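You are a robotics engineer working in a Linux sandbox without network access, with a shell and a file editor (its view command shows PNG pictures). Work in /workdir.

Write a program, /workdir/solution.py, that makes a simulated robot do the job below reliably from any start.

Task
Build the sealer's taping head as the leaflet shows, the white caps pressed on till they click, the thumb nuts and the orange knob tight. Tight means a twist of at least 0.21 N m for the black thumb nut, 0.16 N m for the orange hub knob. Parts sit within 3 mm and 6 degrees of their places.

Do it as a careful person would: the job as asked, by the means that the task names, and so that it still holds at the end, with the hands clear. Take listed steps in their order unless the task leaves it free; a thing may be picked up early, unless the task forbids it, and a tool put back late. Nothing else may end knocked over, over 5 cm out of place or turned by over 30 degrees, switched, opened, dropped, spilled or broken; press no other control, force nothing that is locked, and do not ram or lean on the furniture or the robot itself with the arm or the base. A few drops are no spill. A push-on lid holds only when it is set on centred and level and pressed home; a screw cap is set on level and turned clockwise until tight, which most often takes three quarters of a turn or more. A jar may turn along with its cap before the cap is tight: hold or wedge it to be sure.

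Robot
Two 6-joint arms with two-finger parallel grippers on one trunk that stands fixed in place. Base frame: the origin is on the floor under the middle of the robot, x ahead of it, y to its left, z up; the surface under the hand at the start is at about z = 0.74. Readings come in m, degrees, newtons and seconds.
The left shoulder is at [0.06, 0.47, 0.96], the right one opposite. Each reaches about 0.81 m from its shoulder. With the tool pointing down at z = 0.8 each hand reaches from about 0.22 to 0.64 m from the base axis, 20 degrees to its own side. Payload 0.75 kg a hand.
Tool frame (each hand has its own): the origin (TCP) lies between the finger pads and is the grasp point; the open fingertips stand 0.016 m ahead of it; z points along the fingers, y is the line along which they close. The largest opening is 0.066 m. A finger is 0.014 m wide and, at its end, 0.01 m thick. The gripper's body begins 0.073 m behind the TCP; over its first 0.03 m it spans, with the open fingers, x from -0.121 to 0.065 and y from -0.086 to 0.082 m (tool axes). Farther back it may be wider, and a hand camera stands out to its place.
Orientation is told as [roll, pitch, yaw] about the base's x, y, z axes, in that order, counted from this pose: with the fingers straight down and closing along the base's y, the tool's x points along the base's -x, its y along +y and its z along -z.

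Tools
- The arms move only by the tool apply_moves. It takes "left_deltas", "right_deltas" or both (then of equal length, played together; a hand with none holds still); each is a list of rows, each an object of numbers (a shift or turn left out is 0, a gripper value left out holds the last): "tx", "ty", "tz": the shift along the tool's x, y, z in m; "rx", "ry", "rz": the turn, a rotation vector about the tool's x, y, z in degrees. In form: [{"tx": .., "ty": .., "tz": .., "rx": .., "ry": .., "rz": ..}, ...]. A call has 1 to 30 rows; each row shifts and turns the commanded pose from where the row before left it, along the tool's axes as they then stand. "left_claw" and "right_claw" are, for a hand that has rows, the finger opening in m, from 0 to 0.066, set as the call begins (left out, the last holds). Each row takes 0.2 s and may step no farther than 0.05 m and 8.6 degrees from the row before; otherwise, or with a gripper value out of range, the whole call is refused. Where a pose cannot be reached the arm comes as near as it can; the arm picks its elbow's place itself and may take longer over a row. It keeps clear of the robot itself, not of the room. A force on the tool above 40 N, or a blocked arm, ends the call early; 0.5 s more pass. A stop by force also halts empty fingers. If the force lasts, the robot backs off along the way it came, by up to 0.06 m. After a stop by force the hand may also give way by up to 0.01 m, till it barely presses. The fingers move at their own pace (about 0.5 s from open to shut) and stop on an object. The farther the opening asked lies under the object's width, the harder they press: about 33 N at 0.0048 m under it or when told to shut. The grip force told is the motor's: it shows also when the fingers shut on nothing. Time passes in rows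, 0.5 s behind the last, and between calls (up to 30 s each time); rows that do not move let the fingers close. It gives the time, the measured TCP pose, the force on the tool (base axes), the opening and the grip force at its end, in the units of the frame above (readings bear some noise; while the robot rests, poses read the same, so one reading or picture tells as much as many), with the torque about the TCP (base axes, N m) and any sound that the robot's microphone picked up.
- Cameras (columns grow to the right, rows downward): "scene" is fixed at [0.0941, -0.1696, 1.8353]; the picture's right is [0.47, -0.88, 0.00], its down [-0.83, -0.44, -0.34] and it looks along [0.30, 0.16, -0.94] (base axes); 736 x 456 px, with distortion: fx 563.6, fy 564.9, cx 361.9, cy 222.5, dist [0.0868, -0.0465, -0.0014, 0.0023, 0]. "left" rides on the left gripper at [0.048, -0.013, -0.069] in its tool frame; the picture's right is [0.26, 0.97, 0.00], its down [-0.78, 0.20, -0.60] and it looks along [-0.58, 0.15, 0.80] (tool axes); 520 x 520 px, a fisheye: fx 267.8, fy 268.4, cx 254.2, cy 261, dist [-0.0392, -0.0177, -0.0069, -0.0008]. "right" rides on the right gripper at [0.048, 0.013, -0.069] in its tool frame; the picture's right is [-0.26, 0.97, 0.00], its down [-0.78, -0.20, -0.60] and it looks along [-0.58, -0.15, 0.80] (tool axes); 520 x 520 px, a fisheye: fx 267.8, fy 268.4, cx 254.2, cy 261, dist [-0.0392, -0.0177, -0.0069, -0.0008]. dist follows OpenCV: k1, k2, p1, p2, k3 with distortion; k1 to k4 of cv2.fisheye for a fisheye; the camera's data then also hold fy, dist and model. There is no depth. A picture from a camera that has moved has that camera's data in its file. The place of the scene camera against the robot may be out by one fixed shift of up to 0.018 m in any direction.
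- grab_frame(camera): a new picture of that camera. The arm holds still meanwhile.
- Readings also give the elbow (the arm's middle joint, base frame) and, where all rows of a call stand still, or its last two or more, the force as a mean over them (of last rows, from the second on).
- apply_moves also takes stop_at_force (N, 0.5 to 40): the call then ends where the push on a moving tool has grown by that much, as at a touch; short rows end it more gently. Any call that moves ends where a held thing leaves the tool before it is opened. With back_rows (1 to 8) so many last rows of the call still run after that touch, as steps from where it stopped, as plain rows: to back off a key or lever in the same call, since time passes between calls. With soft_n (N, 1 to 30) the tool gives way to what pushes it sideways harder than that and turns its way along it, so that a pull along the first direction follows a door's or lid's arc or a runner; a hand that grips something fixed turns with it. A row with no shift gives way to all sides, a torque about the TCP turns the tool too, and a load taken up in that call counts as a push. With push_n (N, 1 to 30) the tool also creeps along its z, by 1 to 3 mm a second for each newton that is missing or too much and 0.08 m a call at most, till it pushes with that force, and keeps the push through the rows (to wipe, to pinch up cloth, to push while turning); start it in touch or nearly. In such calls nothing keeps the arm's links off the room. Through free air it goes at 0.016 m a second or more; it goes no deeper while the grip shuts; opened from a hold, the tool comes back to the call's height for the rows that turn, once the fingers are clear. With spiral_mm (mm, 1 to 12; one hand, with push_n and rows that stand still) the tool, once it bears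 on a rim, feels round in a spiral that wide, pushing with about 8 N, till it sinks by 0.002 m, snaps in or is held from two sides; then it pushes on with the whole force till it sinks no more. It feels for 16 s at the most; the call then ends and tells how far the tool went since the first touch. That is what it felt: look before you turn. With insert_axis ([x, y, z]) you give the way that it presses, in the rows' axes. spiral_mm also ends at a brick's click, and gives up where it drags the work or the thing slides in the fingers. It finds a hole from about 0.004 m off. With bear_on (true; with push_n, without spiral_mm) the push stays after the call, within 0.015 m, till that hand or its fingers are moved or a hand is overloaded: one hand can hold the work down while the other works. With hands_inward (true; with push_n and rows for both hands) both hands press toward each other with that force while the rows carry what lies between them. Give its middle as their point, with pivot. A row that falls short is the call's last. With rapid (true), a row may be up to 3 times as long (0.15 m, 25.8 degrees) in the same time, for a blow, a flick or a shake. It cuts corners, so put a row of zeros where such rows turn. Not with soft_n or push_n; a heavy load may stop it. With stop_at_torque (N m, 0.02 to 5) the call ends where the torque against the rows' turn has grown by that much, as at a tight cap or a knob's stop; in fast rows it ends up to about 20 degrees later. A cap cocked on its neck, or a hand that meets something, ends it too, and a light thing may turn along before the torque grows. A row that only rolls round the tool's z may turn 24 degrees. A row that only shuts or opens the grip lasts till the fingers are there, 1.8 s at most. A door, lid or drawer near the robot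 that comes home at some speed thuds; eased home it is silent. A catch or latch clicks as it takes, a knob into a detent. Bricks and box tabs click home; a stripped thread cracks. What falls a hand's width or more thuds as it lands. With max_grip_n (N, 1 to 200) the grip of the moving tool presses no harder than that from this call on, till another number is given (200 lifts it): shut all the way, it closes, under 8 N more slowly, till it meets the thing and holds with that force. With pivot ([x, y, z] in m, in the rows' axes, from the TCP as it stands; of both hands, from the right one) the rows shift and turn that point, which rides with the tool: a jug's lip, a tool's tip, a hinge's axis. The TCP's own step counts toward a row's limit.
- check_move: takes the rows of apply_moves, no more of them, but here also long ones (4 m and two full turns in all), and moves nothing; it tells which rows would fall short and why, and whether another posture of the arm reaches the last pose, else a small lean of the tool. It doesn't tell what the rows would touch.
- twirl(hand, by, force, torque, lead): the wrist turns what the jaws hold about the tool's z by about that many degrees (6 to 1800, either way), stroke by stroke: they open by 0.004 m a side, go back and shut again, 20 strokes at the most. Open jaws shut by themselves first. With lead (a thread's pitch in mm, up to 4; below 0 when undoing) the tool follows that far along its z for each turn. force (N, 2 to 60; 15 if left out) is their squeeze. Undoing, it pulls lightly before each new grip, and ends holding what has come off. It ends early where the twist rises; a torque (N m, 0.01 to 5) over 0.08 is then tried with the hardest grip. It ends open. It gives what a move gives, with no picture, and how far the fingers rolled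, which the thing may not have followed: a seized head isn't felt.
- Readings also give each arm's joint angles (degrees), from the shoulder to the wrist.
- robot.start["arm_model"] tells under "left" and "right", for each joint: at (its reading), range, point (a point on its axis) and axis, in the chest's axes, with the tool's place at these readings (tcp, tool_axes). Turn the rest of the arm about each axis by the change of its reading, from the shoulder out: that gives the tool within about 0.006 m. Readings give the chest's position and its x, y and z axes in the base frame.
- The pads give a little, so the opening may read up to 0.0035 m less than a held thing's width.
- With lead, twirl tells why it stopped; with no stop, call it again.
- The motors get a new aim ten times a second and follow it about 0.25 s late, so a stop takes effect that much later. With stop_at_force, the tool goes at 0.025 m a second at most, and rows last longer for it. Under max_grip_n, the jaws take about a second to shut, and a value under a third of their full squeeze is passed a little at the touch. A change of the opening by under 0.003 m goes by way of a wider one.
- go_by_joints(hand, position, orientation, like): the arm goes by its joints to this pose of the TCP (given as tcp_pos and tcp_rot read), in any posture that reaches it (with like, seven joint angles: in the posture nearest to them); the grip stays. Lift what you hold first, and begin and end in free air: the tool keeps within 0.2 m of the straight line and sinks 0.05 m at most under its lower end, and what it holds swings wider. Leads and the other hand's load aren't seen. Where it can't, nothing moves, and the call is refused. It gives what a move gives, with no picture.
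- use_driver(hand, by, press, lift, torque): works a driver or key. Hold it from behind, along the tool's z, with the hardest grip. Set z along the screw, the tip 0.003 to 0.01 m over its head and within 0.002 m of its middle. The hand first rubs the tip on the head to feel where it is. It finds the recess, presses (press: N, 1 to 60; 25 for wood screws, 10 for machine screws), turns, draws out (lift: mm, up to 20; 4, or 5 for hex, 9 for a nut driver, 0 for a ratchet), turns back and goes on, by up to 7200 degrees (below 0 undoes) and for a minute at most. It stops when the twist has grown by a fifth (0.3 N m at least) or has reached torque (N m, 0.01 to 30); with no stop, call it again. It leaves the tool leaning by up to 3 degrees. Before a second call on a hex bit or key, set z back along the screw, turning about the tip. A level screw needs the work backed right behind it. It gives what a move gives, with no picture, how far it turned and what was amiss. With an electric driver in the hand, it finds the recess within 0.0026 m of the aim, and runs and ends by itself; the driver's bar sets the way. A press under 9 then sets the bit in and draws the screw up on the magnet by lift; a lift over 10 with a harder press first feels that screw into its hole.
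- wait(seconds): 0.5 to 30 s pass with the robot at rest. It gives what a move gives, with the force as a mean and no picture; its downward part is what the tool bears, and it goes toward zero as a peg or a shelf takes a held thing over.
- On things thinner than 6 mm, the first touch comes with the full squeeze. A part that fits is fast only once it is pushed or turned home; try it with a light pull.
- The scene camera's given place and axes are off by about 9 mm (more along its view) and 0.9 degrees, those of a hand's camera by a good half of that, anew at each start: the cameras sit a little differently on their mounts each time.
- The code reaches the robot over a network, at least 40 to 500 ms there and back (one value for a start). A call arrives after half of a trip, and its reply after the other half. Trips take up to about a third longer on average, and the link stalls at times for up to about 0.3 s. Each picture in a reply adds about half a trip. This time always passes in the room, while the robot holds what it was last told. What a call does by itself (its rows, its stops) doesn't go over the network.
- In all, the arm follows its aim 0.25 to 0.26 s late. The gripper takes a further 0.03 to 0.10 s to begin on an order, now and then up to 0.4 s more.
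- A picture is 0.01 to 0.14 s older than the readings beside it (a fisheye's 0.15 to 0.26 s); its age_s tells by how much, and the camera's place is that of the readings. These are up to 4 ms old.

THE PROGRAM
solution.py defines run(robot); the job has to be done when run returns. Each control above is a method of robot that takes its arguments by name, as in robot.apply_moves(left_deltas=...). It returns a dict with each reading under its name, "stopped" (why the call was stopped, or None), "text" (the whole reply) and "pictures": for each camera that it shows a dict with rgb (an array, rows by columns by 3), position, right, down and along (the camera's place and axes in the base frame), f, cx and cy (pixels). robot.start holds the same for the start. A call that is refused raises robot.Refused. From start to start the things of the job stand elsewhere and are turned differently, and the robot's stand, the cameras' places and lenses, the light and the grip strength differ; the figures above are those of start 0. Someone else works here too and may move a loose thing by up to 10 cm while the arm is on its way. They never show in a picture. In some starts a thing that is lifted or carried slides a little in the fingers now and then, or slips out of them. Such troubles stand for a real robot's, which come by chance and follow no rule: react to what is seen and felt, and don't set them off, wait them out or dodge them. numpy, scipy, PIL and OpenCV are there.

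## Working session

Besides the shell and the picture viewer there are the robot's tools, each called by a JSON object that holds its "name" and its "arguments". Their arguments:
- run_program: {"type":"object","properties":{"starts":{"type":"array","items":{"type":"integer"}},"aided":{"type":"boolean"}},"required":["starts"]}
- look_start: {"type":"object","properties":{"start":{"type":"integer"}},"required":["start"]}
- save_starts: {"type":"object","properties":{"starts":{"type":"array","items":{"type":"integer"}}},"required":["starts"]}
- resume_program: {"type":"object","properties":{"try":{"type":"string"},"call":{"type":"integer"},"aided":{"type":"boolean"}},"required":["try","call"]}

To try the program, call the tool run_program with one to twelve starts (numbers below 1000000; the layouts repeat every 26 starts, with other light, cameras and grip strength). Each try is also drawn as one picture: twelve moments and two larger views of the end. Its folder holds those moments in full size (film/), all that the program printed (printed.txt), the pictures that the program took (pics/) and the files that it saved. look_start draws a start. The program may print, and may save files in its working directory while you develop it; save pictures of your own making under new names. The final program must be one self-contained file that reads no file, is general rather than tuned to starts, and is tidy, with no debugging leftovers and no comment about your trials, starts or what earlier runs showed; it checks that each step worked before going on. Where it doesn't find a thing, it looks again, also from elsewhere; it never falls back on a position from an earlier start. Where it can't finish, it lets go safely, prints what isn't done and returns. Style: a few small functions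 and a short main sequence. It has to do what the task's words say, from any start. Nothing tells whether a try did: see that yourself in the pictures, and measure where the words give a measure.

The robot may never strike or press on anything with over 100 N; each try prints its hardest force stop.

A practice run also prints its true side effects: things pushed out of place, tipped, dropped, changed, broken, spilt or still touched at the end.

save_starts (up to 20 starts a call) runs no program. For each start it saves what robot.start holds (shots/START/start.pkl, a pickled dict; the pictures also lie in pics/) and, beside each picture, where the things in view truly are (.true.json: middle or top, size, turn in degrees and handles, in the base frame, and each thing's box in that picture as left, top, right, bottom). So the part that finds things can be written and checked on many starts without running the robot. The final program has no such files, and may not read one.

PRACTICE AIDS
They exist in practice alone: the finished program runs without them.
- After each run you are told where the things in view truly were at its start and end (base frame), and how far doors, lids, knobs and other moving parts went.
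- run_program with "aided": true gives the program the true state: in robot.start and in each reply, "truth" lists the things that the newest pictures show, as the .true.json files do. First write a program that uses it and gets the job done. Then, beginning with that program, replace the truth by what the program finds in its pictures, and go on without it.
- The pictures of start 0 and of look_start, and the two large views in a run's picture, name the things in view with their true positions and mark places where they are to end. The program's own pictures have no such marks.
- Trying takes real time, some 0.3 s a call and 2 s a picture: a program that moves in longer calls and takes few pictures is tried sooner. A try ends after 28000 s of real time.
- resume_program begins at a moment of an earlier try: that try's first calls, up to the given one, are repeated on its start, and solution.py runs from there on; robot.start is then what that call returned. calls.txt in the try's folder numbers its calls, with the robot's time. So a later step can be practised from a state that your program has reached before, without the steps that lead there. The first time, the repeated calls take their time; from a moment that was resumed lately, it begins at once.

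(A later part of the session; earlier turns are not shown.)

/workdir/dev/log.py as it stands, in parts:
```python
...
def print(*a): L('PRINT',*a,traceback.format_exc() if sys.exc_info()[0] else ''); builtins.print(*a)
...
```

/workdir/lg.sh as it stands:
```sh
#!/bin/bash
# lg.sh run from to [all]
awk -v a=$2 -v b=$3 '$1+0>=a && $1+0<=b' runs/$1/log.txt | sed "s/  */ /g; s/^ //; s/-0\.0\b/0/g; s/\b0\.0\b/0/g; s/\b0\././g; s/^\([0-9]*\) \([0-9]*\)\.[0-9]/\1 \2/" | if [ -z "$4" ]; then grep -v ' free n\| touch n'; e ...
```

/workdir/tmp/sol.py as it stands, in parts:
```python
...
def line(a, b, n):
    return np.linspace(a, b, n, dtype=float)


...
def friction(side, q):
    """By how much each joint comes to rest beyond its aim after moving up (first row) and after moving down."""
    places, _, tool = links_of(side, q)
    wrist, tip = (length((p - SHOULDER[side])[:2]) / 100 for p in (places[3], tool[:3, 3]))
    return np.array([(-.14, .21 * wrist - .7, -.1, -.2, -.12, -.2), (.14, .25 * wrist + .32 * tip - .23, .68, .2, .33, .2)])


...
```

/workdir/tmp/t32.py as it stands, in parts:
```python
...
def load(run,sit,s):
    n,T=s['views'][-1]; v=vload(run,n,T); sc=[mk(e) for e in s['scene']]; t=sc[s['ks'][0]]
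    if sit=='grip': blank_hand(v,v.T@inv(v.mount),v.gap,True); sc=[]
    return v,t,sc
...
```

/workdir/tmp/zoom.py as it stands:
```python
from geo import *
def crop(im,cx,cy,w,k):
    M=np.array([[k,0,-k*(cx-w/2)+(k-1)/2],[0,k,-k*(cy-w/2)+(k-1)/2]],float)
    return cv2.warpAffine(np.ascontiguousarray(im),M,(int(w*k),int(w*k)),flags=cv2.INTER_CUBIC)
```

```bash
cd /workdir; W=230 ./lg.sh 016_start13 100 126 all | head -50
```

```text
100 267 cam v100 moved [-.1 .3 .2][-.08 -.10 -.03] sup .55/924
100 267 fit hub v100 moved [.2 -.7 .2][.1 -.1 .3] sup .31/354 at [566.0 -80.9 788.9] 
100 267 DONE hub
100 267 MOVE roll(585 43 764 t0L s0.49) right cost 5.4 open 42 tilt 45>45 tcp [-39.1 24.2 44.4] final [565.3 -80.5 772.0]
101 273 r free n12 to [545.8 67.4 876.1] miss [.2 1.5 3.5][.3 -.4 -.3] F[-1.2 -1.3 2.7] T[-.18 .26 .08]
102 273 fit roll v102 moved [0 .2 .2][-.1 0 0] sup .49/256 at [584.9 43.4 764.3] 
103 276 r free n4 to [545.8 67.6 818.2] miss [-1.3 -2.3 -3.9][-.5 .3 .2] F[-9.5 -8.4 3.6] T[-.16 .16 .12]
104 276 fit roll v104 moved [0 0 0][-.1 0 0] sup .34/272 at [584.9 43.4 764.3] 
105 278 r free n1 to [545.8 67.7 818.2] miss [.9 -.9 -.8][-.2 -.1 -.4] F[-14.8 -13.9 3.4] T[.02 .02 .00]
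106 280 r touch n3 to [546.4 67.1 806.5] miss [-.1 .1 1.9][-.1 0 -.2] F[-8.8 -8.4 3.5] T[-.22 .21 .08]
107 281 r touch n3 to [546.1 67.4 795.6] miss [-1.0 .9 0][.1 .2 .2] F[-9.4 -7.9 4.6] T[-.28 .21 .13]
108 283 r touch n3 to [545.8 67.7 784.7] miss [-.2 -.3 -1.1][0 .2 .1] F[-15.0 -12.4 4.3] T[-.11 .17 .05]
109 285 call right_claw=0 max_grip_n=200 gap 22.0 grip 25.7 F[-16.2 -15.1 4.4] T[.31 -.18 -.10] 
109 285 AIM_AT
110 286 call gap 22.1 grip 26.1 F[5.2 4.2 -.7] T[-.17 .33 .14] stopped in row 5 (right hand): the force on the tool passed its limit at 40 N
110 286 . ['stops so far: 1, the hardest at 40 N']
111 287 MISHAP stopped in row 5 (right hand): the force on the tool passed its limit at 40 N (the readings are from after the stop); the commanded pose is now the measured one < follow < travel < go < aim_at < put_on
111 287 RECOVER
111 287 SET_ASIDE
111 287 PUT_DOWN
112 290 call gap 22.0 grip 25.9 F[6.7 6.0 -1.8] T[-.16 .37 .13] stopped in row 7 (right hand): the force on the tool passed its limit at 40 N
112 290 . ['stops so far: 2, the hardest at 40 N']
113 291 MISHAP stopped in row 7 (right hand): the force on the tool passed its limit at 40 N (the readings are from after the stop); the commanded pose is now the measured one < follow < travel < go < put_down < set_aside
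113 291 RECOVER
113 291 SET_ASIDE
113 291 PUT_DOWN
114 293 call gap 21.9 grip 25.9 F[7.0 5.8 -.6] T[-.20 .26 .07] stopped in row 7 (right hand): the force on the tool passed its limit at 40 N
114 293 . ['stops so far: 3, the hardest at 40 N']
115 294 MISHAP stopped in row 7 (right hand): the force on the tool passed its limit at 40 N (the readings are from after the stop); the commanded pose is now the measured one < follow < travel < go < put_down < set_aside
115 294 RECOVER
115 294 SET_ASIDE
115 294 PUT_DOWN
116 297 call gap 21.0 grip 25.7 F[7.5 6.9 -.5] T[-.19 .27 .12] stopped in row 7 (right hand): the force on the tool passed its limit at 40 N
116 297 . ['stops so far: 4, the hardest at 40 N']
117 298 MISHAP stopped in row 7 (right hand): the force on the tool passed its limit at 40 N (the readings are from after the stop); the commanded pose is now the measured one < follow < travel < go < put_down < set_aside
117 298 RECOVER
117 298 SET_ASIDE
117 298 PUT_DOWN
118 300 call gap 20.9 grip 26.5 F[2.1 2.8 -.8] T[-.19 .31 .08] stopped in row 5 (right hand): the force on the tool passed its limit at 40 N
118 300 . ['stops so far: 5, the hardest at 40 N']
119 301 MISHAP stopped in row 5 (right hand): the force on the tool passed its limit at 40 N (the readings are from after the stop); the commanded pose is now the measured one < follow < travel < go < put_down < set_aside
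119 301 RECOVER
119 301 SET_ASIDE
119 301 PUT_DOWN
121 309 r free n25 to [632.0 -196.0 765.0] miss [.8 -2.1 -3.3][-.4 0 .1] F[1.7 -.9 1.4] T[-.04 .31 .22]
122 309 fit roll v122 moved [-.1 -.2 8.5][-.2 -14.0 1.0] sup .09/223 at [632.4 -189.7 778.0] 
123 311 r touch n2 to [632.4 -197.0 753.8] miss [2.7 -.9 6.5][-.2 -.7 -.1] F[-.6 -2.2 5.7] T[-.30 .03 -.01]
124 313 r touch n3 to [632.0 -196.0 746.0] miss [1.5 6.4 9.7][.7 -1.2 .6] F[-.2 1.3 7.9] T[-.17 .00 .32]
126 318 r free n4 to [586.4 -188.2 838.6] miss [1.0 -3.9 -1.4][-.4 .2 -.1] F[1.6 1.3 -6.0] T[.02 -.17 -.24]
126 318 MOVE roll(633 -190 764 t0L s0.09) right cost 1.4 open 42 tilt -15>-15 tcp [-24.7 38.9 37.5] final [565.3 -80.5 760.0]
```

```bash
cd /workdir; W=200 ./lg.sh 016_start22 306 349 all
```

```text
306 848 r free n1 to [420.3 -211.4 770.6] miss [2.2 1.7 .7][.3 -.1 .3] F[3.4 2.4 -3.9] T[-.08 .11 .03]
307 850 r free n1 to [420.3 -211.4 770.6] miss [1.5 -.1 -1.7][.1 -.3 .1] F[10.6 7.4 -4.4] T[-.03 .22 .03]
308 852 call right_claw=0 max_grip_n=200 gap 16.0 grip 33.1 F[4.9 3.1 -.2] T[.14 -.20 -.06] 
308 852 AIM_AT
310 861 r free n29 to [346.5 102.0 847.5] miss [-2.5 1.4 -.5][.1 .2 -.2] F[-4.4 -10.8 1.1] T[-.12 .07 .01]
311 861 fit cap v311 moved [-1.7 -.4 -.4][.2 -.9 .1] sup .43/68 at [344.6 104.2 854.4] 
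311 861 cam v311 moved [-.2 -.1 -.2][.10 -.03 .02] sup .49/654
311 861 fit black arm v311 moved [0 0 0][0 0 0] sup .50/275 at [394.5 135.3 788.6] yaw -145.2
311 861 fit blue arm v311 moved [0 0 0][0 0 -.5] sup .40/133 at [383.3 -24.6 788.8] yaw 142.7
312 865 r free n4 to [346.5 101.9 832.9] miss [-1.6 -.5 -.3][0 .4 .2] F[-5.6 -11.0 .1] T[.14 -.11 -.04]
313 865 fit cap v313 moved [-.3 -.3 .6][.2 .1 .1] sup .33/68 at [345.3 101.2 838.4] 
313 865 cam v313 moved [0 0 .2][.03 .03 -.02] sup .48/641
313 865 fit black arm v313 moved [0 0 0][0 0 -.1] sup .26/203 at [394.5 135.3 787.5] yaw -145.2
313 865 fit blue arm v313 moved [0 0 0][0 0 0] sup .39/139 at [383.3 -24.6 788.8] yaw 142.7
314 868 r touch n3 to [346.2 101.8 822.4] miss [1.4 .4 2.4][-.1 .1 -.1] F[-.4 -.4 3.6] T[-.21 .14 .04]
315 870 r free n1 to [346.2 101.8 822.4] miss [2.8 -.1 1.9][0 -.1 -.1] F[4.5 9.7 -4.5] T[.21 -.11 -.03]
316 872 r free n1 to [346.2 101.8 822.4] miss [.8 -.2 .5][-.1 .1 -.1] F[10.6 20.6 -1.4] T[-.20 .18 .00]
317 874 r free n1 to [346.2 101.8 822.4] miss [-.3 -.3 -1.3][.1 -.2 .1] F[10.2 20.0 -2.4] T[-.16 .18 .01]
318 876 r free n1 to [346.2 101.8 822.4] miss [-.2 -2.6 -1.5][-.3 .1 .2] F[-6.8 -13.3 .6] T[.20 -.11 .01]
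318 876 SLIP_ON 3 [1.7 2.0 8.9]
319 878 r touch n3 to [346.0 99.1 813.6] miss [1.2 2.4 6.6][1.0 -.4 -.3] F[5.1 10.5 12.8] T[-.13 .14 .06]
320 886 call push_n=8 spiral_mm=3 gap 16.4 grip 32.7 F[-12.6 -18.6 11.0] T[.21 -.05 .03] the right tool went since the first touch: [-.0056, .0072, -.0003]
321 887 -> False [.1 -8.8 8.1] F[4.5 10.5 -.4] T[-.20 .00 -.01]
322 890 r free n3 to [341.2 108.9 845.0] miss [0 .1 4.6][.1 -.2 .2] F[-1.2 -1.2 -5.9] T[.20 -.13 .00]
322 890 AIM_AT
323 893 r free n5 to [346.3 101.8 845.2] miss [-1.2 -2.0 -16.0][-.6 .3 -.2] F[-.9 -1.8 3.0] T[-.10 .13 -.03]
324 893 fit cap v324 moved [-.1 -.1 .2][0 -2.6 .1] sup .34/74 at [344.9 99.5 835.4] 
324 893 cam v324 moved [-.2 0 0][.13 -.03 .03] sup .47/634
324 893 fit black arm v324 moved [0 0 0][0 0 -8.2] sup .16/181 at [392.3 138.2 782.5] yaw -153.1
324 893 fit blue arm v324 moved [0 0 0][0 0 4.8] sup .36/93 at [381.3 -27.4 788.8] yaw 147.5
325 897 r free n9 to [339.1 111.2 818.7] miss [-.1 2.4 4.1][.2 0 0] F[-8.6 -19.8 .4] T[.23 -.05 .03]
326 897 fit cap v326 moved [-.1 -.1 .5][-.1 -.8 .2] sup .35/74 at [338.9 113.6 828.8] 
326 897 cam v326 moved [0 -.1 -.3][.06 -.05 .01] sup .45/641
326 897 fit black arm v326 moved [0 0 0][0 0 -3.3] sup .15/86 at [390.2 138.2 767.2] yaw -154.9
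326 897 fit blue arm v326 moved [0 0 0][0 0 0] sup .35/77 at [381.3 -27.4 788.7] yaw 147.6
328 903 MISHAP the hand is held up < follow < slide < aim_at < put_on < carry_out
328 903 RECOVER
328 903 SET_ASIDE
328 903 PUT_DOWN
329 909 r free n16 to [312.0 -46.0 765.0] miss [.6 -.2 2.0][0 -.1 .1] F[.4 -.8 4.1] T[-.19 .11 .06]
330 909 fit cap v330 moved [-.5 -.5 .4][.1 1.9 .5] sup .39/76 at [312.6 -46.8 772.9] 
331 912 r touch n3 to [312.6 -46.0 756.3] miss [.1 -.4 1.1][-.2 .1 0] F[1.0 2.2 3.9] T[-.22 .11 .05]
332 914 r touch n3 to [312.0 -46.0 746.0] miss [.3 -.5 1.3][0 0 0] F[1.6 2.7 3.5] T[-.22 .15 .10]
333 916 r touch n3 to [312.3 -46.5 739.0] miss [-.4 -.7 -.6][-.1 .1 -.2] F[-1.0 -.2 7.7] T[-.14 .13 .12]
335 921 r free n4 to [309.3 -52.7 798.1] miss [-1.7 -.2 -.5][-.4 0 0] F[-.4 -.9 -6.9] T[.20 -.16 -.08]
335 921 MOVE cap(312 -47 746 t0L s0.39) left cost 6.5 open 25 tilt 25>72 tcp [-1.1 -4.0 22.0] final [332.4 111.2 775.9]
336 930 r free n25 to [300.0 -560.0 1020.0] miss [-1.0 2.4 -3.7][.1 .3 .3] F[7.5 -2.5 .9] T[-.05 -.23 -.01]
338 939 l free n31 to [307.8 -46.7 840.7] miss [-3.5 -.8 -.8][0 .4 -.1] F[1.7 -3.0 2.6] T[.19 .11 .12]
339 939 fit cap v339 moved [-1.0 -4.3 -.1][0 0 0] sup .58/81 at [310.9 -51.5 746.0] 
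340 943 l free n4 to [306.8 -51.0 782.6] miss [.7 -.9 3.9][-.5 -.3 -.1] F[.1 -.8 3.8] T[.22 .12 .13]
341 943 fit cap v341 moved [-.2 .1 .3][0 -.1 0] sup .60/80 at [310.7 -51.4 746.3] 
342 945 l touch n3 to [307.0 -51.4 774.4] miss [-.8 -.1 .1][-.1 -.1 0] F[-1.0 2.3 3.9] T[.20 .08 .10]
343 947 l touch n3 to [306.6 -50.9 762.2] miss [-1.5 2.2 -1.5][.4 .1 0] F[-4.9 13.3 4.2] T[.19 .05 .11]
344 949 l free n1 to [306.6 -50.9 762.2] miss [-.6 -.4 -.4][.1 .1 0] F[-4.9 14.3 3.2] T[-.18 -.05 -.08]
345 951 call left_claw=0 max_grip_n=200 gap 16.4 grip 33.7 F[-4.7 14.8 3.2] T[-.19 -.05 -.11] 
345 951 AIM_AT
347 960 call gap 16.4 grip 33.4 F[3.0 -7.4 -.5] T[.14 .37 .05] stopped in row 6 (left hand): the force on the tool passed its limit at 44 N
347 960 . ['stops so far: 1, the hardest at 44 N']
348 961 MISHAP stopped in row 6 (left hand): the force on the tool passed its limit at 44 N (the readings are from after the stop); the commanded pose is now the measured one < follow < travel < go < 
348 961 RECOVER
348 961 SET_ASIDE
348 961 PUT_DOWN
```

```bash
cd /workdir; W=210 ./lg.sh 016_start6 92 112 all; python3 - <<'EOF'
import sys; sys.path.insert(0,'tmp')
from dv import *
def moves(run):
    f=open(f'/workdir/runs/{run}/moves.pkl','rb'); o=[]
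    while True:
        try: o.append(pickle.load(f))
        except EOFError: return o
for m in moves('016_start13'):
    if 105<=m['n']<=121: print(m['n'],m['q0'],m['q'])
EOF
sed -n '110,120p' runs/016_start13/calls.txt | cut -c1-250
```

```text
92 236 cam v92 moved [0 -.2 -.1][.06 .03 .06] sup .49/865
92 236 fit black arm v92 moved [0 0 0][0 0 .6] sup .43/435 at [442.3 86.0 788.8] yaw -147.6
92 236 fit black arm v92 moved [-.1 0 .7][.1 .4 0] sup .44/434 at [442.2 86.0 789.3] yaw -147.6
92 236 DONE black arm
92 236 MOVE blue arm(659 256 773 t0L s0.52) left cost 5.8 open 40 tilt -10>-10 tcp [-.5 1.9 45.7] via [441.8 270.7 740.0]
94 248 l free n34 to [618.4 244.5 892.9] miss [.4 .8 2.7][.1 -.2 -.1] F[-7.6 3.0 -.5] T[.06 -.04 -.02]
95 248 fit blue arm v95 moved [-.3 -.7 .1][.1 -.1 0] sup .49/413 at [658.3 255.8 773.1] yaw 19.1
96 251 l free n4 to [618.1 243.8 834.9] miss [-1.0 .8 -1.2][-.1 .2 -.6] F[2.5 -1.5 3.8] T[.14 .21 -.04]
97 251 fit blue arm v97 moved [-.1 -.2 -.1][.1 -.1 .1] sup .46/411 at [658.2 255.6 773.1] yaw 19.1
98 253 l touch n3 to [617.3 244.4 821.7] miss [-1.2 -.5 -.2][.2 .1 -.2] F[.5 .4 2.9] T[.03 .24 -.02]
99 255 l touch n3 to [617.5 244.1 809.7] miss [.6 .2 -1.0][.1 0 .1] F[.9 -.3 1.9] T[.12 .20 -.06]
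100 256 l touch n3 to [617.7 243.9 797.7] miss [.7 -.2 2.2][-.1 -.2 .3] F[3.6 -.7 3.1] T[.14 .20 -.06]
101 258 l touch n3 to [618.0 243.6 785.7] miss [.4 -.3 .7][-.1 -.1 .3] F[1.1 -.1 3.8] T[.17 .22 -.05]
102 259 call left_claw=0 max_grip_n=200 gap 20.7 grip 20.5 F[-13.1 5.1 4.1] T[-.03 -.27 .04] 
102 259 PUT_DOWN
103 263 call gap 0 grip 16.9 F[-14.4 5.3 -1.5] T[-.02 -.18 -.03] stopped in row 17 (left hand): the held thing left the tool
103 263 . []
104 264 MISHAP the blue arm slipped out of the fingers < send < follow < travel < go < put_down
104 264 RECOVER
105 266 SEARCH_NEAR
106 273 l free n24 to [580.2 240.0 920.0] miss [-.6 .6 .8][.1 .1 -.1] F[6.1 -2.8 -3.3] T[-.14 -.06 .02]
108 277 l free n10 to [517.0 344.5 920.0] miss [1.6 2.6 .1][-.3 -.2 -.1] F[12.7 -4.4 -.2] T[.12 .17 .01]
110 281 l free n11 to [633.8 336.6 920.0] miss [-1.8 -1.5 -2.8][.1 .1 -.1] F[-11.4 1.5 -1.2] T[-.01 .09 .02]
112 287 l free n19 to [460.4 216.5 920.0] miss [.6 1.0 -.2][-.2 -.2 .1] F[11.3 -6.5 -.7] T[.08 .22 .00]
105 [ 44.41  63.97  41.63  21.3   32.56 -29.98] [ 44.51  64.17  40.82  20.38  32.49 -28.8 ]
106 [ 44.51  64.17  40.82  20.38  32.49 -28.8 ] [ 44.57  65.06  40.81  20.68  31.62 -29.09]
107 [ 44.57  65.06  40.81  20.68  31.62 -29.09] [ 44.53  66.58  40.32  22.4   30.88 -30.86]
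108 [ 44.53  66.58  40.32  22.4   30.88 -30.86] [ 44.43  67.84  40.1   23.17  29.93 -31.87]
121 [ 45.4   64.59  37.14  13.67  55.2  -20.74] [  13.68   53.68   64.44   52.85   60.51 -103.54]
110 286.7 s apply_moves
111 287.7 s go_by_joints
112 290.1 s apply_moves
113 291.1 s go_by_joints
114 293.7 s apply_moves
115 294.6 s go_by_joints
116 297.1 s apply_moves
117 298.1 s go_by_joints
118 300.2 s apply_moves
119 301.2 s go_by_joints
120 308.3 s apply_moves
```

View /workdir/runs/016_start6/film.png

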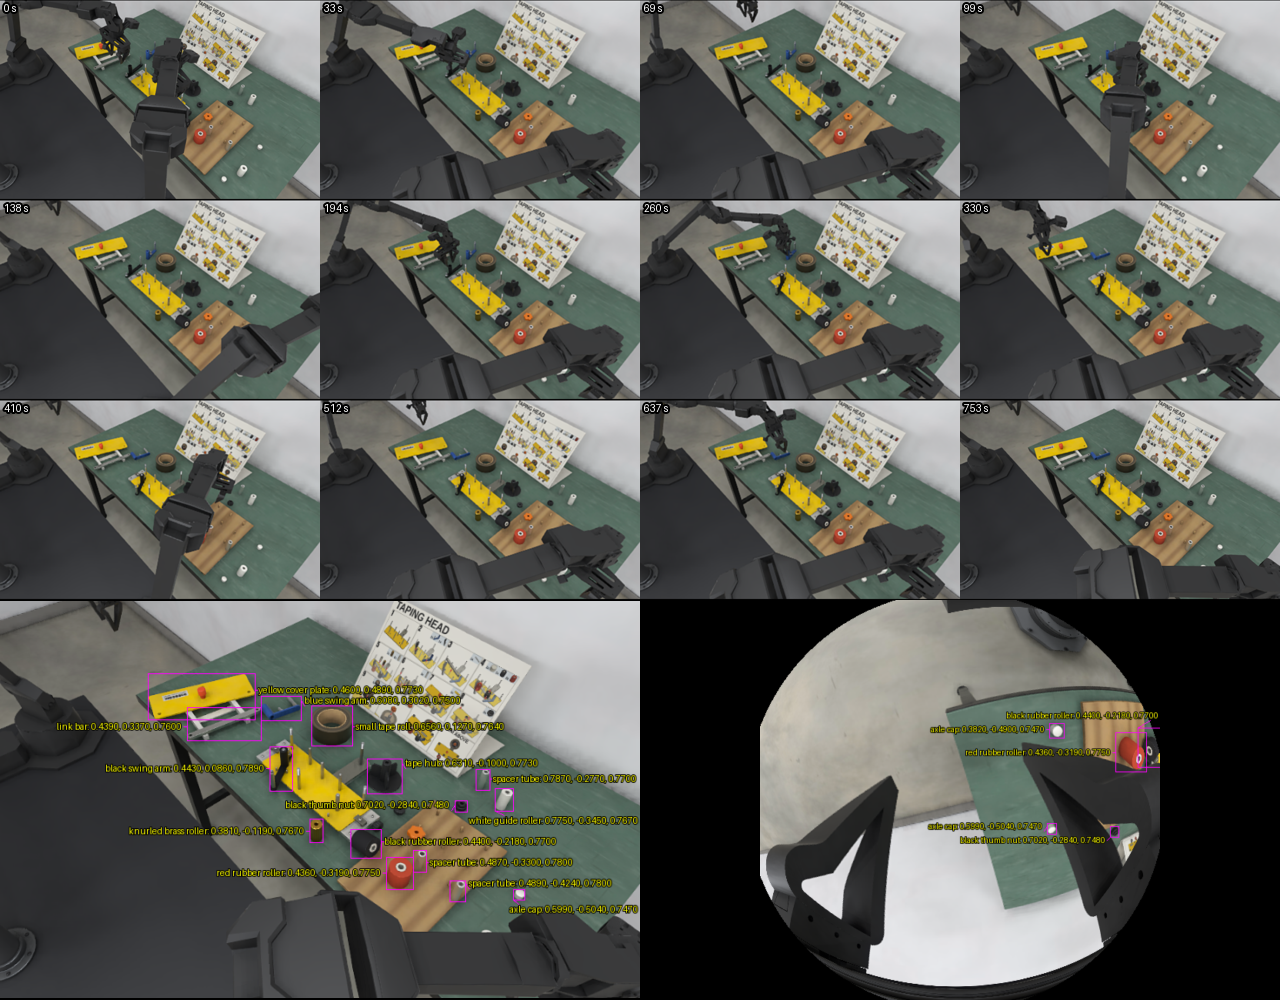

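```bash
cd /workdir; st() { awk -v a=$2 -v b=$3 '$1+0>=a && $1+0<=b' runs/$1/log.txt | grep -E 'stroke|heard|MISH' | sed -E 's/.*stroke n([0-9]+) f([0-9]+) +(stop)? *-> \((True|False), ([-0-9.]+), np.int64\(([0-9]+)\)\)/n\1f\2\3:\4:\5:\6/; s/True/T/; s/False/F/; s/stop/s/' | cut -c1-80 | tr '\n' ' '; echo; }; echo knob13; st 016_start13 181 294; echo knob14; st 016_start14 163 296; echo knob16; st 016_start16 401 542; echo nut13; st 016_start13 430 566; echo nut14; st 016_start14 421 525; echo nut16; st 016_start16 216 321; echo nut2; st 016_start2 241 522
```

```text
knob13
n3f0:T:0.13:30 n8f14s:T:0.18:105 n8f14s:T:0.15:105 n8f14s:T:0.15:105 n8f14s:T:0.15:105 n8f14s:T:0.15:105 n8f14s:T:0.19:105 n8f14s:T:0.19:105 n8f14s:T:0.18:105 n8f14s:T:0.17:105 n8f14s:T:0.19:105 n8f14s:T:0.17:105 n8f14s:T:0.22:105 n8f14s:T:0.06:105 n8f14s:T:0.19:105 n8f14s:T:0.17:105 n8f14s:T:0.19:105 n8f14s:T:0.16:105 n8f14s:T:0.19:105 n8f14s:T:0.19:105 n8f14s:T:0.35:105 n3f14:T:0.36:30 n8f18s:T:0.26:105 n8f18s:T:0.33:105 n3f18:T:0.45:30 
knob14
n3f0:T:0.09:30 n9f14s:T:0.15:120 n9f14s:T:0.15:120 n9f14s:T:0.16:120 n9f14s:T:0.19:120 n9f14s:T:0.18:120 n9f14s:T:0.13:120 n9f14s:T:0.14:120 n9f14s:T:0.15:120 n9f14s:T:0.09:120 n9f14s:T:0.14:120 n9f14s:T:0.17:120 n9f14s:T:0.15:120 n9f14s:T:0.15:120 n9f14s:T:0.18:120 n9f14s:T:0.05:120 n9f14s:T:0.17:120 n9f14s:T:0.16:120 n9f14s:T:0.11:120 n9f14s:T:0.31:120 n3f14:T:0.26:30 n9f18s:T:0.32:120 n3f18:T:0.3:30 n9f22s:T:0.38:120 n3f22:T:0.35:30 n9f27s:T:0.58:120 n3f27:T:0.5:30 
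knob16
n3f0:T:0.08:30 n9f14s:T:0.12:120 n9f14s:T:0.19:120 n9f14s:T:0.15:120 n9f14s:T:0.16:120 n9f14s:T:0.16:120 n9f14s:T:0.14:120 n9f14s:T:0.19:120 n9f14s:T:0.15:120 n9f14s:T:0.17:120 n9f14s:T:0.15:120 n9f14s:T:0.16:120 n9f14s:T:0.13:120 n9f14s:T:0.16:120 n9f14s:T:0.16:120 n9f14s:T:0.15:120 n9f14s:T:0.17:120 n9f14s:T:0.15:120 n9f14s:T:0.25:120 n9f14s:T:0.16:120 n9f14s:T:0.18:120 n9f14s:T:0.11:120 n9f14s:T:0.16:120 n9f14s:T:0.31:120 n3f14:T:0.23:30 n9f18s:T:0.29:120 n3f18:T:0.33:30 n9f22s:T:0.39:120 n3f22:T:0.34:30 n9f27s:T:0.54:120 n3f27:T:0.5:30 
nut13
n3f0:T:0.05:30 n14f20s:T:0.06:195 n14f20s:T:0.02:195 n14f20s:T:0.04:195 n14f20s:T:0.01:195 n14f20s:T:0.04:195 n14f20s:T:0.04:195 n14f20s:T:0.09:195 n14f20s:T:0.02:195 n14f20s:T:0.04:195 n14f20s:T:0.07:195 n14f20s:T:0.27:195 n14f20s:T:0.29:195 n14f20s:T:0.3:195 n14f20s:T:0.38:195 n3f20:T:0.24:30 n14f25s:F:0.0:150 n3f25:T:0.36:30 n14f31s:F:0.02:30 n3f31:T:0.38:30 n14f39:T:0.04:195 n14f39:F:0.03:135 n3f39:T:0.3:30 n14f49s:F:0.04:165 n3f49:T:0.45:30 
nut14
n3f0:T:-0.07:30 n14f20s:T:0.14:195 n14f20s:T:0.04:195 n14f20s:T:0.07:195 n14f20s:T:0.06:195 n14f20s:T:0.09:195 n14f20s:T:0.07:195 n14f20s:T:0.08:195 n14f20s:T:0.01:195 n14f20s:T:0.1:195 n14f20s:T:0.09:195 n14f20s:T:0.12:195 n14f20s:T:0.2:195 n14f20s:F:0.13:45 n3f20:T:0.11:30 n14f25:F:0.03:195 n3f25:T:0.31:30 
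nut16
n3f0:T:0.04:30 n14f20s:T:0.07:195 n14f20s:T:0.08:195 n14f20s:T:0.07:195 n14f20s:T:0.06:195 n14f20s:T:0.06:195 n14f20s:T:0.09:195 n14f20s:T:-0.01:195 n14f20s:T:0.04:195 n14f20s:T:0.02:195 n14f20s:T:-0.01:195 n14f20s:T:0.1:195 n14f20s:F:0.0:150 n3f20:T:0.27:30 n14f25s:F:-0.02:15 n3f25:T:0.22:30 n14f31:F:0.01:75 n3f31:T:0.39:30 
nut2
n3f0:T:0.04:30 n14f20s:T:-0.02:195 n14f20s:T:0.1:195 n14f20s:T:0.02:195 n14f20s:T:0.04:195 n14f20s:T:0.07:195 n14f20s:T:-0.01:195 n14f20s:T:0.0:195 n14f20s:T:-0.02:195 n14f20s:T:0.04:195 n14f20s:T:0.09:195 n14f20s:T:0.39:195 n3f20:T:0.31:30 n14f25s:F:0.05:15 n3f25:T:0.34:30 n14f31:F:0.05:150 n3f31:T:0.22:30 n14f39s:F:0.05:195 n3f39:T:0.21:30 n14f49s:F:0.01:120 n3f49:T:0.24:30 n14f61s:F:-0.01:45 n3f61:T:0.27:30 n14f76:F:-0.01:120 n3f76:T:0.15:30 n14f76s:F:0.04:150 n3f76:T:0.12:30 n14f76s:F:0.05:150 n3f76:T:0.18:30 n14f76s:F:0.01:195 n3f76:T:0.25:30 n14f95s:F:-0.05:15 n3f95:T:0.22:30 n14f119:F:0.04:135 n3f119:T:0.22:30 n14f149s:F:0.02:150 n3f149:T:0.1:30 n14f149s:F:0.03:195 n3f149:T:0.18:30 n14f149s:F:0.01:15 n3f149:T:0.19:30 n14f149:F:-0.02:165 n3f149:T:0.24:30 n14f186s:F:-0.02:45 n3f186:T:0.18:30 n14f186:F:-0.01:165 n3f186:T:0.3:30  497 1134.1 MISHAP the robot refused a move: 232.83064365386963 is not a number   499 1136.0 MISHAP the fingers missed the nut < grasp < turn_once < tighten < fi n3f0:T:0.05:30 n14f20s:F:0.0:135 n3f20:T:0.47:30 
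```

```bash
cd /workdir; W=170 ./lg.sh 016_start2 241 262 all; W=170 ./lg.sh 016_start2 490 522 | grep -v 'cam v'
```

```text
241 534 cam v241 moved [-1.2 .8 -.6][-.18 -.21 .05] sup .45/332 .64/158
241 534 fit nut v241 moved [.2 -.1 4.8][.2 .2 0] sup .52/104 at [418.5 234.9 832.7] 
241 534 ON nut
241 534 TIGHTEN
241 534 REACH_FOR
242 539 l free n14 to [420.2 235.6 882.0] miss [-1.7 -1.0 -.3][.1 -.1 -.3] F[-5.7 3.4 1.1] T[.22 .14 -.02]
243 539 cam v243 moved [-1.0 .9 -.7][-.10 -.24 -.04] sup .53/183 .83/80
244 541 l free n2 to [420.2 235.6 866.0] miss [-2.0 1.3 -1.3][.2 .2 .3] F[-.7 -.2 2.4] T[.13 .14 -.03]
245 542 l free n1 to [420.2 235.6 866.0] miss [-1.9 1.0 -1.5][0 .4 -.2] F[-8.3 3.5 1.4] T[.14 .08 -.01]
246 543 l free n1 to [420.2 235.6 866.0] miss [.3 -1.6 -.3][.1 -.1 .3] F[-7.6 5.9 .4] T[-.22 -.23 .03]
247 545 l touch n3 to [420.3 234.8 853.9] miss [.7 -.8 -1.0][-.1 .1 .1] F[.2 -1.0 4.3] T[.23 .21 .03]
248 547 l touch n3 to [420.2 235.6 842.0] miss [0 -.9 .5][0 0 .2] F[1.6 -1.9 4.0] T[.28 .21 -.03]
249 548 l touch n2 to [420.2 234.5 842.0] miss [2.2 -2.4 .5][-.2 -.3 .1] F[-7.3 5.9 .3] T[-.12 -.10 .04]
251 552 l free n3 to [420.2 235.6 842.0] miss [-1.3 .8 -.6][.1 .2 -.2] F[6.9 -4.3 -3.4] T[.15 .16 -.01]
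252 553 l free n1 to [420.2 235.6 842.0] miss [2.6 -1.9 3.1][-.3 -.5 0] F[-1.1 .4 -5.6] T[-.10 -.28 -.05]
253 555 l free n1 to [420.2 235.6 842.0] miss [.3 -.2 .9][-.1 -.1 -.1] F[1.4 -1.5 3.9] T[.12 .13 .05]
253 555 stroke n3 f0 -> (True, .04, np.int64(30))
254 556 call left_claw=0 max_grip_n=20 gap 26.4 grip 21.2 F[.7 -2.0 8.2] T[.26 .10 .03] 
255 562 l touch n13 to [416.3 235.0 842.0] miss [-2.4 .4 -.4][0 .1 .2] F[5.8 -6.1 -.6] T[.36 .33 -.02]
258 571 l free n14 to [420.2 235.6 842.0] miss [-1.6 1.8 -3.5][.4 .4 .1] F[1.2 -1.2 2.5] T[.05 .17 .01]
259 573 l free n1 to [420.2 235.6 842.0] miss [0 1.1 0][0 0 .1] F[2.0 -.9 -4.3] T[.12 .14 .03]
259 573 stroke n14 f20 stop -> (True, -.02, np.int64(195))
260 574 call left_claw=0 max_grip_n=20 gap 27.1 grip 21.1 F[3.5 -4.1 -.4] T[.31 .31 -.04] 
261 584 l touch n13 to [416.3 235.0 842.0] miss [-2.2 .2 -.8][.1 .1 .4] F[4.3 -3.9 .2] T[.27 .31 .10]
491 1124 stroke n14 f186 -> (False, -.01, np.int64(165))
492 1125 call left_claw=0 max_grip_n=186.265 gap 26.6 grip 21.0 F[.1 -1.1 6.2] T[.13 .17 -.01] 
497 1134 stroke n3 f186 -> (True, .3, np.int64(30))
497 1134 MISHAP the robot refused a move: 232.83064365386963 is not a number from 1 to 200 < call < send < set_gap < grasp
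499 1136 MISHAP the fingers missed the nut < grasp < turn_once < tighten < fit_part
499 1136 RECOVER
499 1136 EXAMINE
502 1141 fit nut v502 moved [-.1 .1 -1.5][-.3 -.1 0] sup .54/103 at [418.2 235.2 826.3] 
502 1141 ON nut
502 1141 TIGHTEN
502 1141 REACH_FOR
510 1156 stroke n3 f0 -> (True, .05, np.int64(30))
511 1157 call left_claw=0 max_grip_n=20 gap 26.4 grip 20.9 F[9.0 -6.3 -.4] T[.02 .15 -.21] 
512 1163 call stop_at_torque=.35 gap 0 grip 16.4 F[-7.3 4.7 -1.1] T[-.17 -.21 -.05] stopped in row 23 (left hand): the held thing left the tool
512 1163 . []
515 1170 stroke n14 f20 stop -> (False, 0, np.int64(135))
516 1171 call left_claw=0 max_grip_n=20 gap 26.7 grip 20.9 F[12.0 -7.5 -.6] T[.44 .17 .07] 
519 1177 stroke n3 f20 -> (True, .47, np.int64(30))
519 1177 EXAMINE
522 1182 fit nut v522 moved [-.1 .1 -1.4][-.1 -.1 0] sup .51/103 at [418.2 235.1 826.4] 
522 1182 DONE nut
522 1182 MOVE hub(482 -37 773 t0L s0.38) left cost 1.1 open 40 tilt 25>25 tcp [-.7 2.7 66.8] final [515.4 71.1 756.0]
```

```bash
cd /workdir; W=150 ./lg.sh 016_start2 308 372 all | grep -v ' \. \[\|free n\|stroke'| sed 's/stopped in row/row/; s/(left hand): //; s/left_claw=0 max_grip_n/G/; s/stop_at_torque/sat/' ; echo;  W=150 ./lg.sh 016_start13 500 566 all | grep -v ' \. \[\|free n\|stroke' | sed 's/stopped in row/row/; s/(right hand): //; s/right_claw=0 max_grip_n/G/; s/stop_at_torque/sat/'
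```

```text
309 730 call G=20 gap 26.2 grip 21.1 F[.7 .1 6.2] T[.17 .24 .00] 
310 738 l touch n13 to [416.3 235.0 842.0] miss [-3.7 0 -.4][0 .6 1.9] F[1.9 -2.7 -4.9] T[-.16 .27 .39]
316 751 call G=20 gap 26.7 grip 20.7 F[-2.2 1.6 6.9] T[.07 .23 .05] 
317 752 l touch n2 to [420.2 234.5 842.0] miss [4.8 -1.3 -.3][-.4 -.8 1.1] F[1.7 .7 .1] T[-.08 -.39 .31]
322 760 call G=25.0 gap 26.7 grip 21.0 F[-5.2 6.4 1.0] T[-.36 -.26 -.02] 
323 761 call sat=.35 gap 26.6 grip 21.3 F[1.3 -.7 2.4] T[.11 .28 -.04] row 4 the torque grew by the amount asked
324 762 l touch n13 to [416.3 235.0 842.0] miss [3.4 .4 -.2][-.1 .4 -175.0] F[-2.5 2.7 -2.2] T[-.03 -.16 .05]
327 766 call G=25.0 gap 26.6 grip 21.1 F[0 -.2 2.0] T[.27 .11 -.11] 
328 768 l touch n2 to [420.2 234.5 842.0] miss [4.6 -1.4 .3][-.8 -1.1 1.5] F[8.2 -3.6 -7.2] T[.14 .11 .34]
331 773 call G=31.25 gap 26.7 grip 21.5 F[5.9 -4.2 3.7] T[.29 .31 -.01] 
332 778 call gap 0 grip 15.9 F[-.9 .1 -.8] T[-.02 -.02 -.04] row 24 the held thing left the tool
333 779 l touch n13 to [416.3 235.0 842.0] miss [-12.9 -15.6 -1.0][-.3 1.5 38.9] F[-1.3 1.2 -.5] T[-.16 -.10 .05]
338 790 call G=31.25 gap 26.8 grip 21.2 F[-6.0 4.2 3.6] T[-.14 -.19 -.01] 
339 792 l touch n2 to [420.2 234.5 842.0] miss [4.8 -1.3 2.0][-.4 -.9 .9] F[5.3 -1.4 2.7] T[.18 .21 .22]
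343 798 call G=39.062 gap 26.7 grip 21.1 F[3.1 -1.8 -.9] T[-.18 -.10 -.02] 
344 808 call sat=.35 gap .1 grip 16.1 F[-1.5 -.1 -.6] T[-.09 -.21 -.04] row 27 the held thing left the tool
345 809 l touch n13 to [416.3 235.0 842.0] miss [-19.1 -4.4 -.8][.7 2.9 1.6] F[-3.2 2.5 -2.0] T[-.20 -.17 .05]
348 818 call G=39.062 gap 27.0 grip 21.1 F[0 -.6 5.6] T[.06 .19 -.05] 
349 819 l touch n2 to [420.2 234.5 842.0] miss [-.9 .1 -1.4][-.1 .3 .9] F[-7.9 5.5 -1.4] T[-.22 -.24 .21]
352 824 call G=48.828 gap 26.6 grip 21.2 F[6.7 -5.4 .5] T[.30 .13 -.08] 
353 832 call sat=.35 gap 0 grip 16.7 F[-1.9 1.1 -1.4] T[-.13 -.20 .01] row 21 the held thing left the tool
354 833 l touch n13 to [416.3 235.0 842.0] miss [-4.6 -19.6 1.5][-1.4 1.1 69.8] F[-2.5 2.9 -1.4] T[-.21 -.19 .01]
359 842 call G=48.828 gap 26.6 grip 21.0 F[1.2 .6 -.9] T[-.01 -.17 -.04] 
360 844 l touch n2 to [420.2 234.5 842.0] miss [.1 .1 .2][0 -.1 1.1] F[-5.9 4.0 3.4] T[.08 .20 .24]
363 849 call G=61.035 gap 26.9 grip 21.1 F[1.8 -2.8 6.8] T[.20 .30 -.09] 
364 851 call sat=.35 gap 26.6 grip 21.2 F[.2 -.6 -2.8] T[.02 -.15 -.19] row 8 the torque grew by the amount asked
365 852 l touch n13 to [416.3 235.0 842.0] miss [5.7 -2.7 -.4][-.5 .2 148.9] F[-2.3 1.7 -4.2] T[-.23 -.15 -.01]
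369 858 call G=61.035 gap 27.0 grip 21.0 F[.4 1.0 -.2] T[-.06 .13 .00] 
370 860 l touch n2 to [420.2 234.5 842.0] miss [4.0 -1.2 1.6][-.5 -.8 1.2] F[7.0 -3.9 -7.8] T[.15 -.07 .27]

503 1359 call left_claw=0 max_grip_n=20 gap 26.7 grip 18.3 F[15.0 -15.8 .4] T[.41 .22 .03] 
504 1370 l touch n13 to [466.4 83.6 842.0] miss [-15.2 -.1 -1.6][1.3 2.4 0] F[-4.6 -3.4 5.3] T[.53 .31 .30]
508 1381 call left_claw=0 max_grip_n=20 gap 26.7 grip 17.5 F[-2.1 3.0 -3.8] T[-.30 -.17 -.08] 
509 1388 l touch n13 to [466.4 83.6 842.0] miss [-7.1 .5 -1.0][.6 1.3 .9] F[4.3 -7.9 3.2] T[.29 .40 .38]
513 1399 call left_claw=0 max_grip_n=20 gap 26.9 grip 18.3 F[8.5 -8.4 -.3] T[-.05 .13 .05] 
514 1401 l touch n2 to [470.3 83.0 842.0] miss [-.7 .8 -.2][-.3 .1 .6] F[-12.6 12.0 2.2] T[-.20 -.21 .24]
517 1407 call left_claw=0 max_grip_n=25.0 gap 26.9 grip 26.1 F[12.5 -13.1 .2] T[.29 .37 -.09] 
518 1414 call sat=.35 gap 0 grip 20.7 F[4.1 -4.3 1.8] T[.24 .17 .00] row 22 (left hand): the held thing left the tool
519 1415 l touch n13 to [466.4 83.6 842.0] miss [-11.4 -15.6 1.5][-.7 1.5 49.9] F[-9.7 9.3 -2.1] T[-.24 -.19 .00]
524 1427 call left_claw=0 max_grip_n=25.0 gap 26.6 grip 25.5 F[1.4 -3.2 -2.9] T[-.03 -.10 -.01] 
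525 1429 l touch n2 to [470.3 83.0 842.0] miss [1.0 .3 1.2][-.4 -.3 1.5] F[-9.4 10.0 3.2] T[-.23 -.17 .36]
528 1435 call left_claw=0 max_grip_n=31.25 gap 26.5 grip 26.0 F[12.9 -12.1 .2] T[-.01 .27 -.06] 
529 1438 call sat=.35 gap 26.4 grip 26.7 F[9.4 -10.0 3.7] T[.28 .22 -.18] row 6 (left hand): the torque grew by the amount asked
530 1439 l touch n13 to [466.4 83.6 842.0] miss [5.0 0 .8][-.3 .5 166.3] F[-13.7 13.0 -3.2] T[-.23 -.41 .02]
533 1444 call left_claw=0 max_grip_n=31.25 gap 26.4 grip 25.9 F[15.5 -13.9 .3] T[.43 .21 .03] 
534 1446 l touch n2 to [470.3 83.0 842.0] miss [-.1 .7 -.2][-.1 0 1.7] F[-10.1 9.6 .4] T[-.26 -.06 .38]
537 1452 call left_claw=0 max_grip_n=39.062 gap 26.4 grip 26.3 F[3.4 -3.6 7.3] T[.27 .27 .06] 
539 1459 l touch n13 to [466.4 83.6 842.0] miss [-16.7 .9 -1.2][1.5 2.8 -.6] F[-15.6 8.4 3.7] T[.02 -.13 .04]
544 1472 call left_claw=0 max_grip_n=39.062 gap 26.2 grip 26.0 F[-4.2 2.4 -4.2] T[-.32 -.25 .02] 
545 1477 call gap .1 grip 20.9 F[-10.1 10.7 -1.6] T[-.18 -.20 -.03] row 22 (left hand): the held thing left the tool
546 1478 l touch n13 to [466.4 83.6 842.0] miss [-9.0 -17.5 3.7][-1.4 1.0 60.0] F[-6.8 7.2 -3.1] T[-.22 -.25 .03]
549 1486 call left_claw=0 max_grip_n=39.062 gap 26.2 grip 26.3 F[13.8 -14.3 .4] T[.48 .13 .11] 
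550 1488 l touch n2 to [470.3 83.0 842.0] miss [.4 .3 -.4][0 0 1.3] F[-15.0 14.4 -.8] T[-.30 -.19 .30]
553 1494 call left_claw=0 max_grip_n=48.828 gap 26.6 grip 25.6 F[15.4 -15.7 1.0] T[.48 .14 .04] 
554 1501 call sat=.35 gap 0 grip 18.9 F[8.1 -9.2 1.5] T[.25 .21 -.02] row 24 (left hand): the held thing left the tool
555 1502 l touch n13 to [466.4 83.6 842.0] miss [-13.6 -13.5 -1.6][-.3 1.4 37.6] F[-5.0 3.7 -1.5] T[-.07 .04 .04]
558 1511 call left_claw=0 max_grip_n=48.828 gap 26.2 grip 25.9 F[5.0 -4.2 -1.7] T[-.12 -.23 -.03] 
559 1513 l touch n2 to [470.3 83.0 842.0] miss [6.7 -.9 1.2][-.8 -1.3 1.9] F[6.1 -4.7 -.2] T[.36 .06 .45]
560 1515 call left_claw=.037 gap 36.8 grip 0 F[9.5 -8.8 1.5] T[.29 .21 -.02] left hand out of reach, approached as far as the arm can: row 1 (row 1: t
563 1520 EXAMINE
566 1526 cam v566 moved [-.3 .1 -.4][.13 -.26 -.21] sup .48/197 .60/138
566 1526 fit nut v566 moved [.1 0 -1.1][.3 .5 0] sup .52/104 at [468.4 83.4 826.7] 
566 1526 DONE nut
566 1526 TIME
```

```bash
cd /workdir; cat > tmp/t31.py <<'EOF'
from dv import *
import glob
def moves(run):
    f=open(f'{run}/moves.pkl','rb'); o=[]
    while True:
        try: o.append(pickle.load(f))
        except EOFError: return o
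rows=[]
for r in sorted(glob.glob('/workdir/runs/016_start*')):
    M=moves(r)
    for a,m in zip(M,M[1:]):
        if m['n']==a['n']+1 and a['side']==m['side'] and m['free'] and len(m['target'])==1 and abs(m['target'][0]-m['q0']).max()<1.5 and a['ok']:
            rows.append((m['q0'],m['aim0'],m['target'][0],m['q'],m['aim'],a['landing'] if 0 else a['way'],friction(m['side'],m['q0'])+m['bias0'],m['side'],r))
print(len(rows))
q0,a0,t,q,a1,way,F=[np.array([r[k] for r in rows]) for k in range(7)]
d=t-q0; miss=q-t; da=a1-a0
if __name__=='__main__':
  for j in range(6):
    mv=abs(da[:,j])>1e-6; up=d[:,j]>0; same=mv&(way[:,j]==np.where(up,0,1)); rev=mv&(way[:,j]==np.where(up,1,0)); sg=np.sign(d[:,j])
    print('joint',j,'|d| med %.2f'%np.median(abs(d[:,j])),end=' ')
    for n,k in(('same',same),('rev',rev),('unk',mv&(way[:,j]<0))): print(n,k.sum(),'over %.2f sd %.2f'%((miss[:,j]*sg)[k].mean(),(miss[:,j]*sg)[k].std()),end=' | ')
    print('idle',(~mv).sum(),'drift sd %.2f'%(q-q0)[~mv,j].std())
  im=np.full((600,1500,3),255,np.uint8)
  for j in range(5):
    for k in range(len(d)):
        x0=j*300+150; s=150 if j!=1 else 100
        sameway=way[k,j]==(0 if d[k,j]>0 else 1)
        cv2.circle(im,(int(x0+d[k,j]*s*1.5),int(150-(q-q0)[k,j]*s*1.5)),1,(0,0,255) if sameway else (255,0,0),-1)
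        cv2.circle(im,(int(x0+da[k,j]*(150 if j!=1 else 45)),int(450-(q-q0)[k,j]*s*1.5)),1,(0,0,255) if sameway else (255,0,0),-1)
    cv2.line(im,(x0-150,300),(x0+150,0),(200,200,200)); cv2.line(im,(x0-150,0),(x0-150,600),(0,0,0)); cv2.line(im,(x0,0),(x0,600),(220,220,220))
  cv2.imwrite('/workdir/tmp/m0.png',im[...,::-1])
EOF
cd tmp; python3 t31.py
```

```text
275
joint 0 |d| med 0.06 same 97 over -0.00 sd 0.08 | rev 72 over -0.01 sd 0.09 | unk 24 over -0.02 sd 0.12 | idle 82 drift sd 0.05
joint 1 |d| med 0.13 same 61 over 0.01 sd 0.20 | rev 57 over -0.08 sd 0.23 | unk 30 over -0.03 sd 0.27 | idle 127 drift sd 0.14
joint 2 |d| med 0.26 same 128 over 0.04 sd 0.34 | rev 109 over -0.04 sd 0.40 | unk 9 over -0.13 sd 0.61 | idle 29 drift sd 0.25
joint 3 |d| med 0.11 same 74 over 0.04 sd 0.20 | rev 88 over 0.02 sd 0.19 | unk 35 over -0.00 sd 0.18 | idle 78 drift sd 0.16
joint 4 |d| med 0.16 same 97 over 0.07 sd 0.31 | rev 89 over -0.04 sd 0.24 | unk 25 over -0.04 sd 0.30 | idle 64 drift sd 0.21
joint 5 |d| med 0.14 same 96 over 0.06 sd 0.23 | rev 93 over -0.03 sd 0.24 | unk 23 over 0.02 sd 0.22 | idle 63 drift sd 0.16
```

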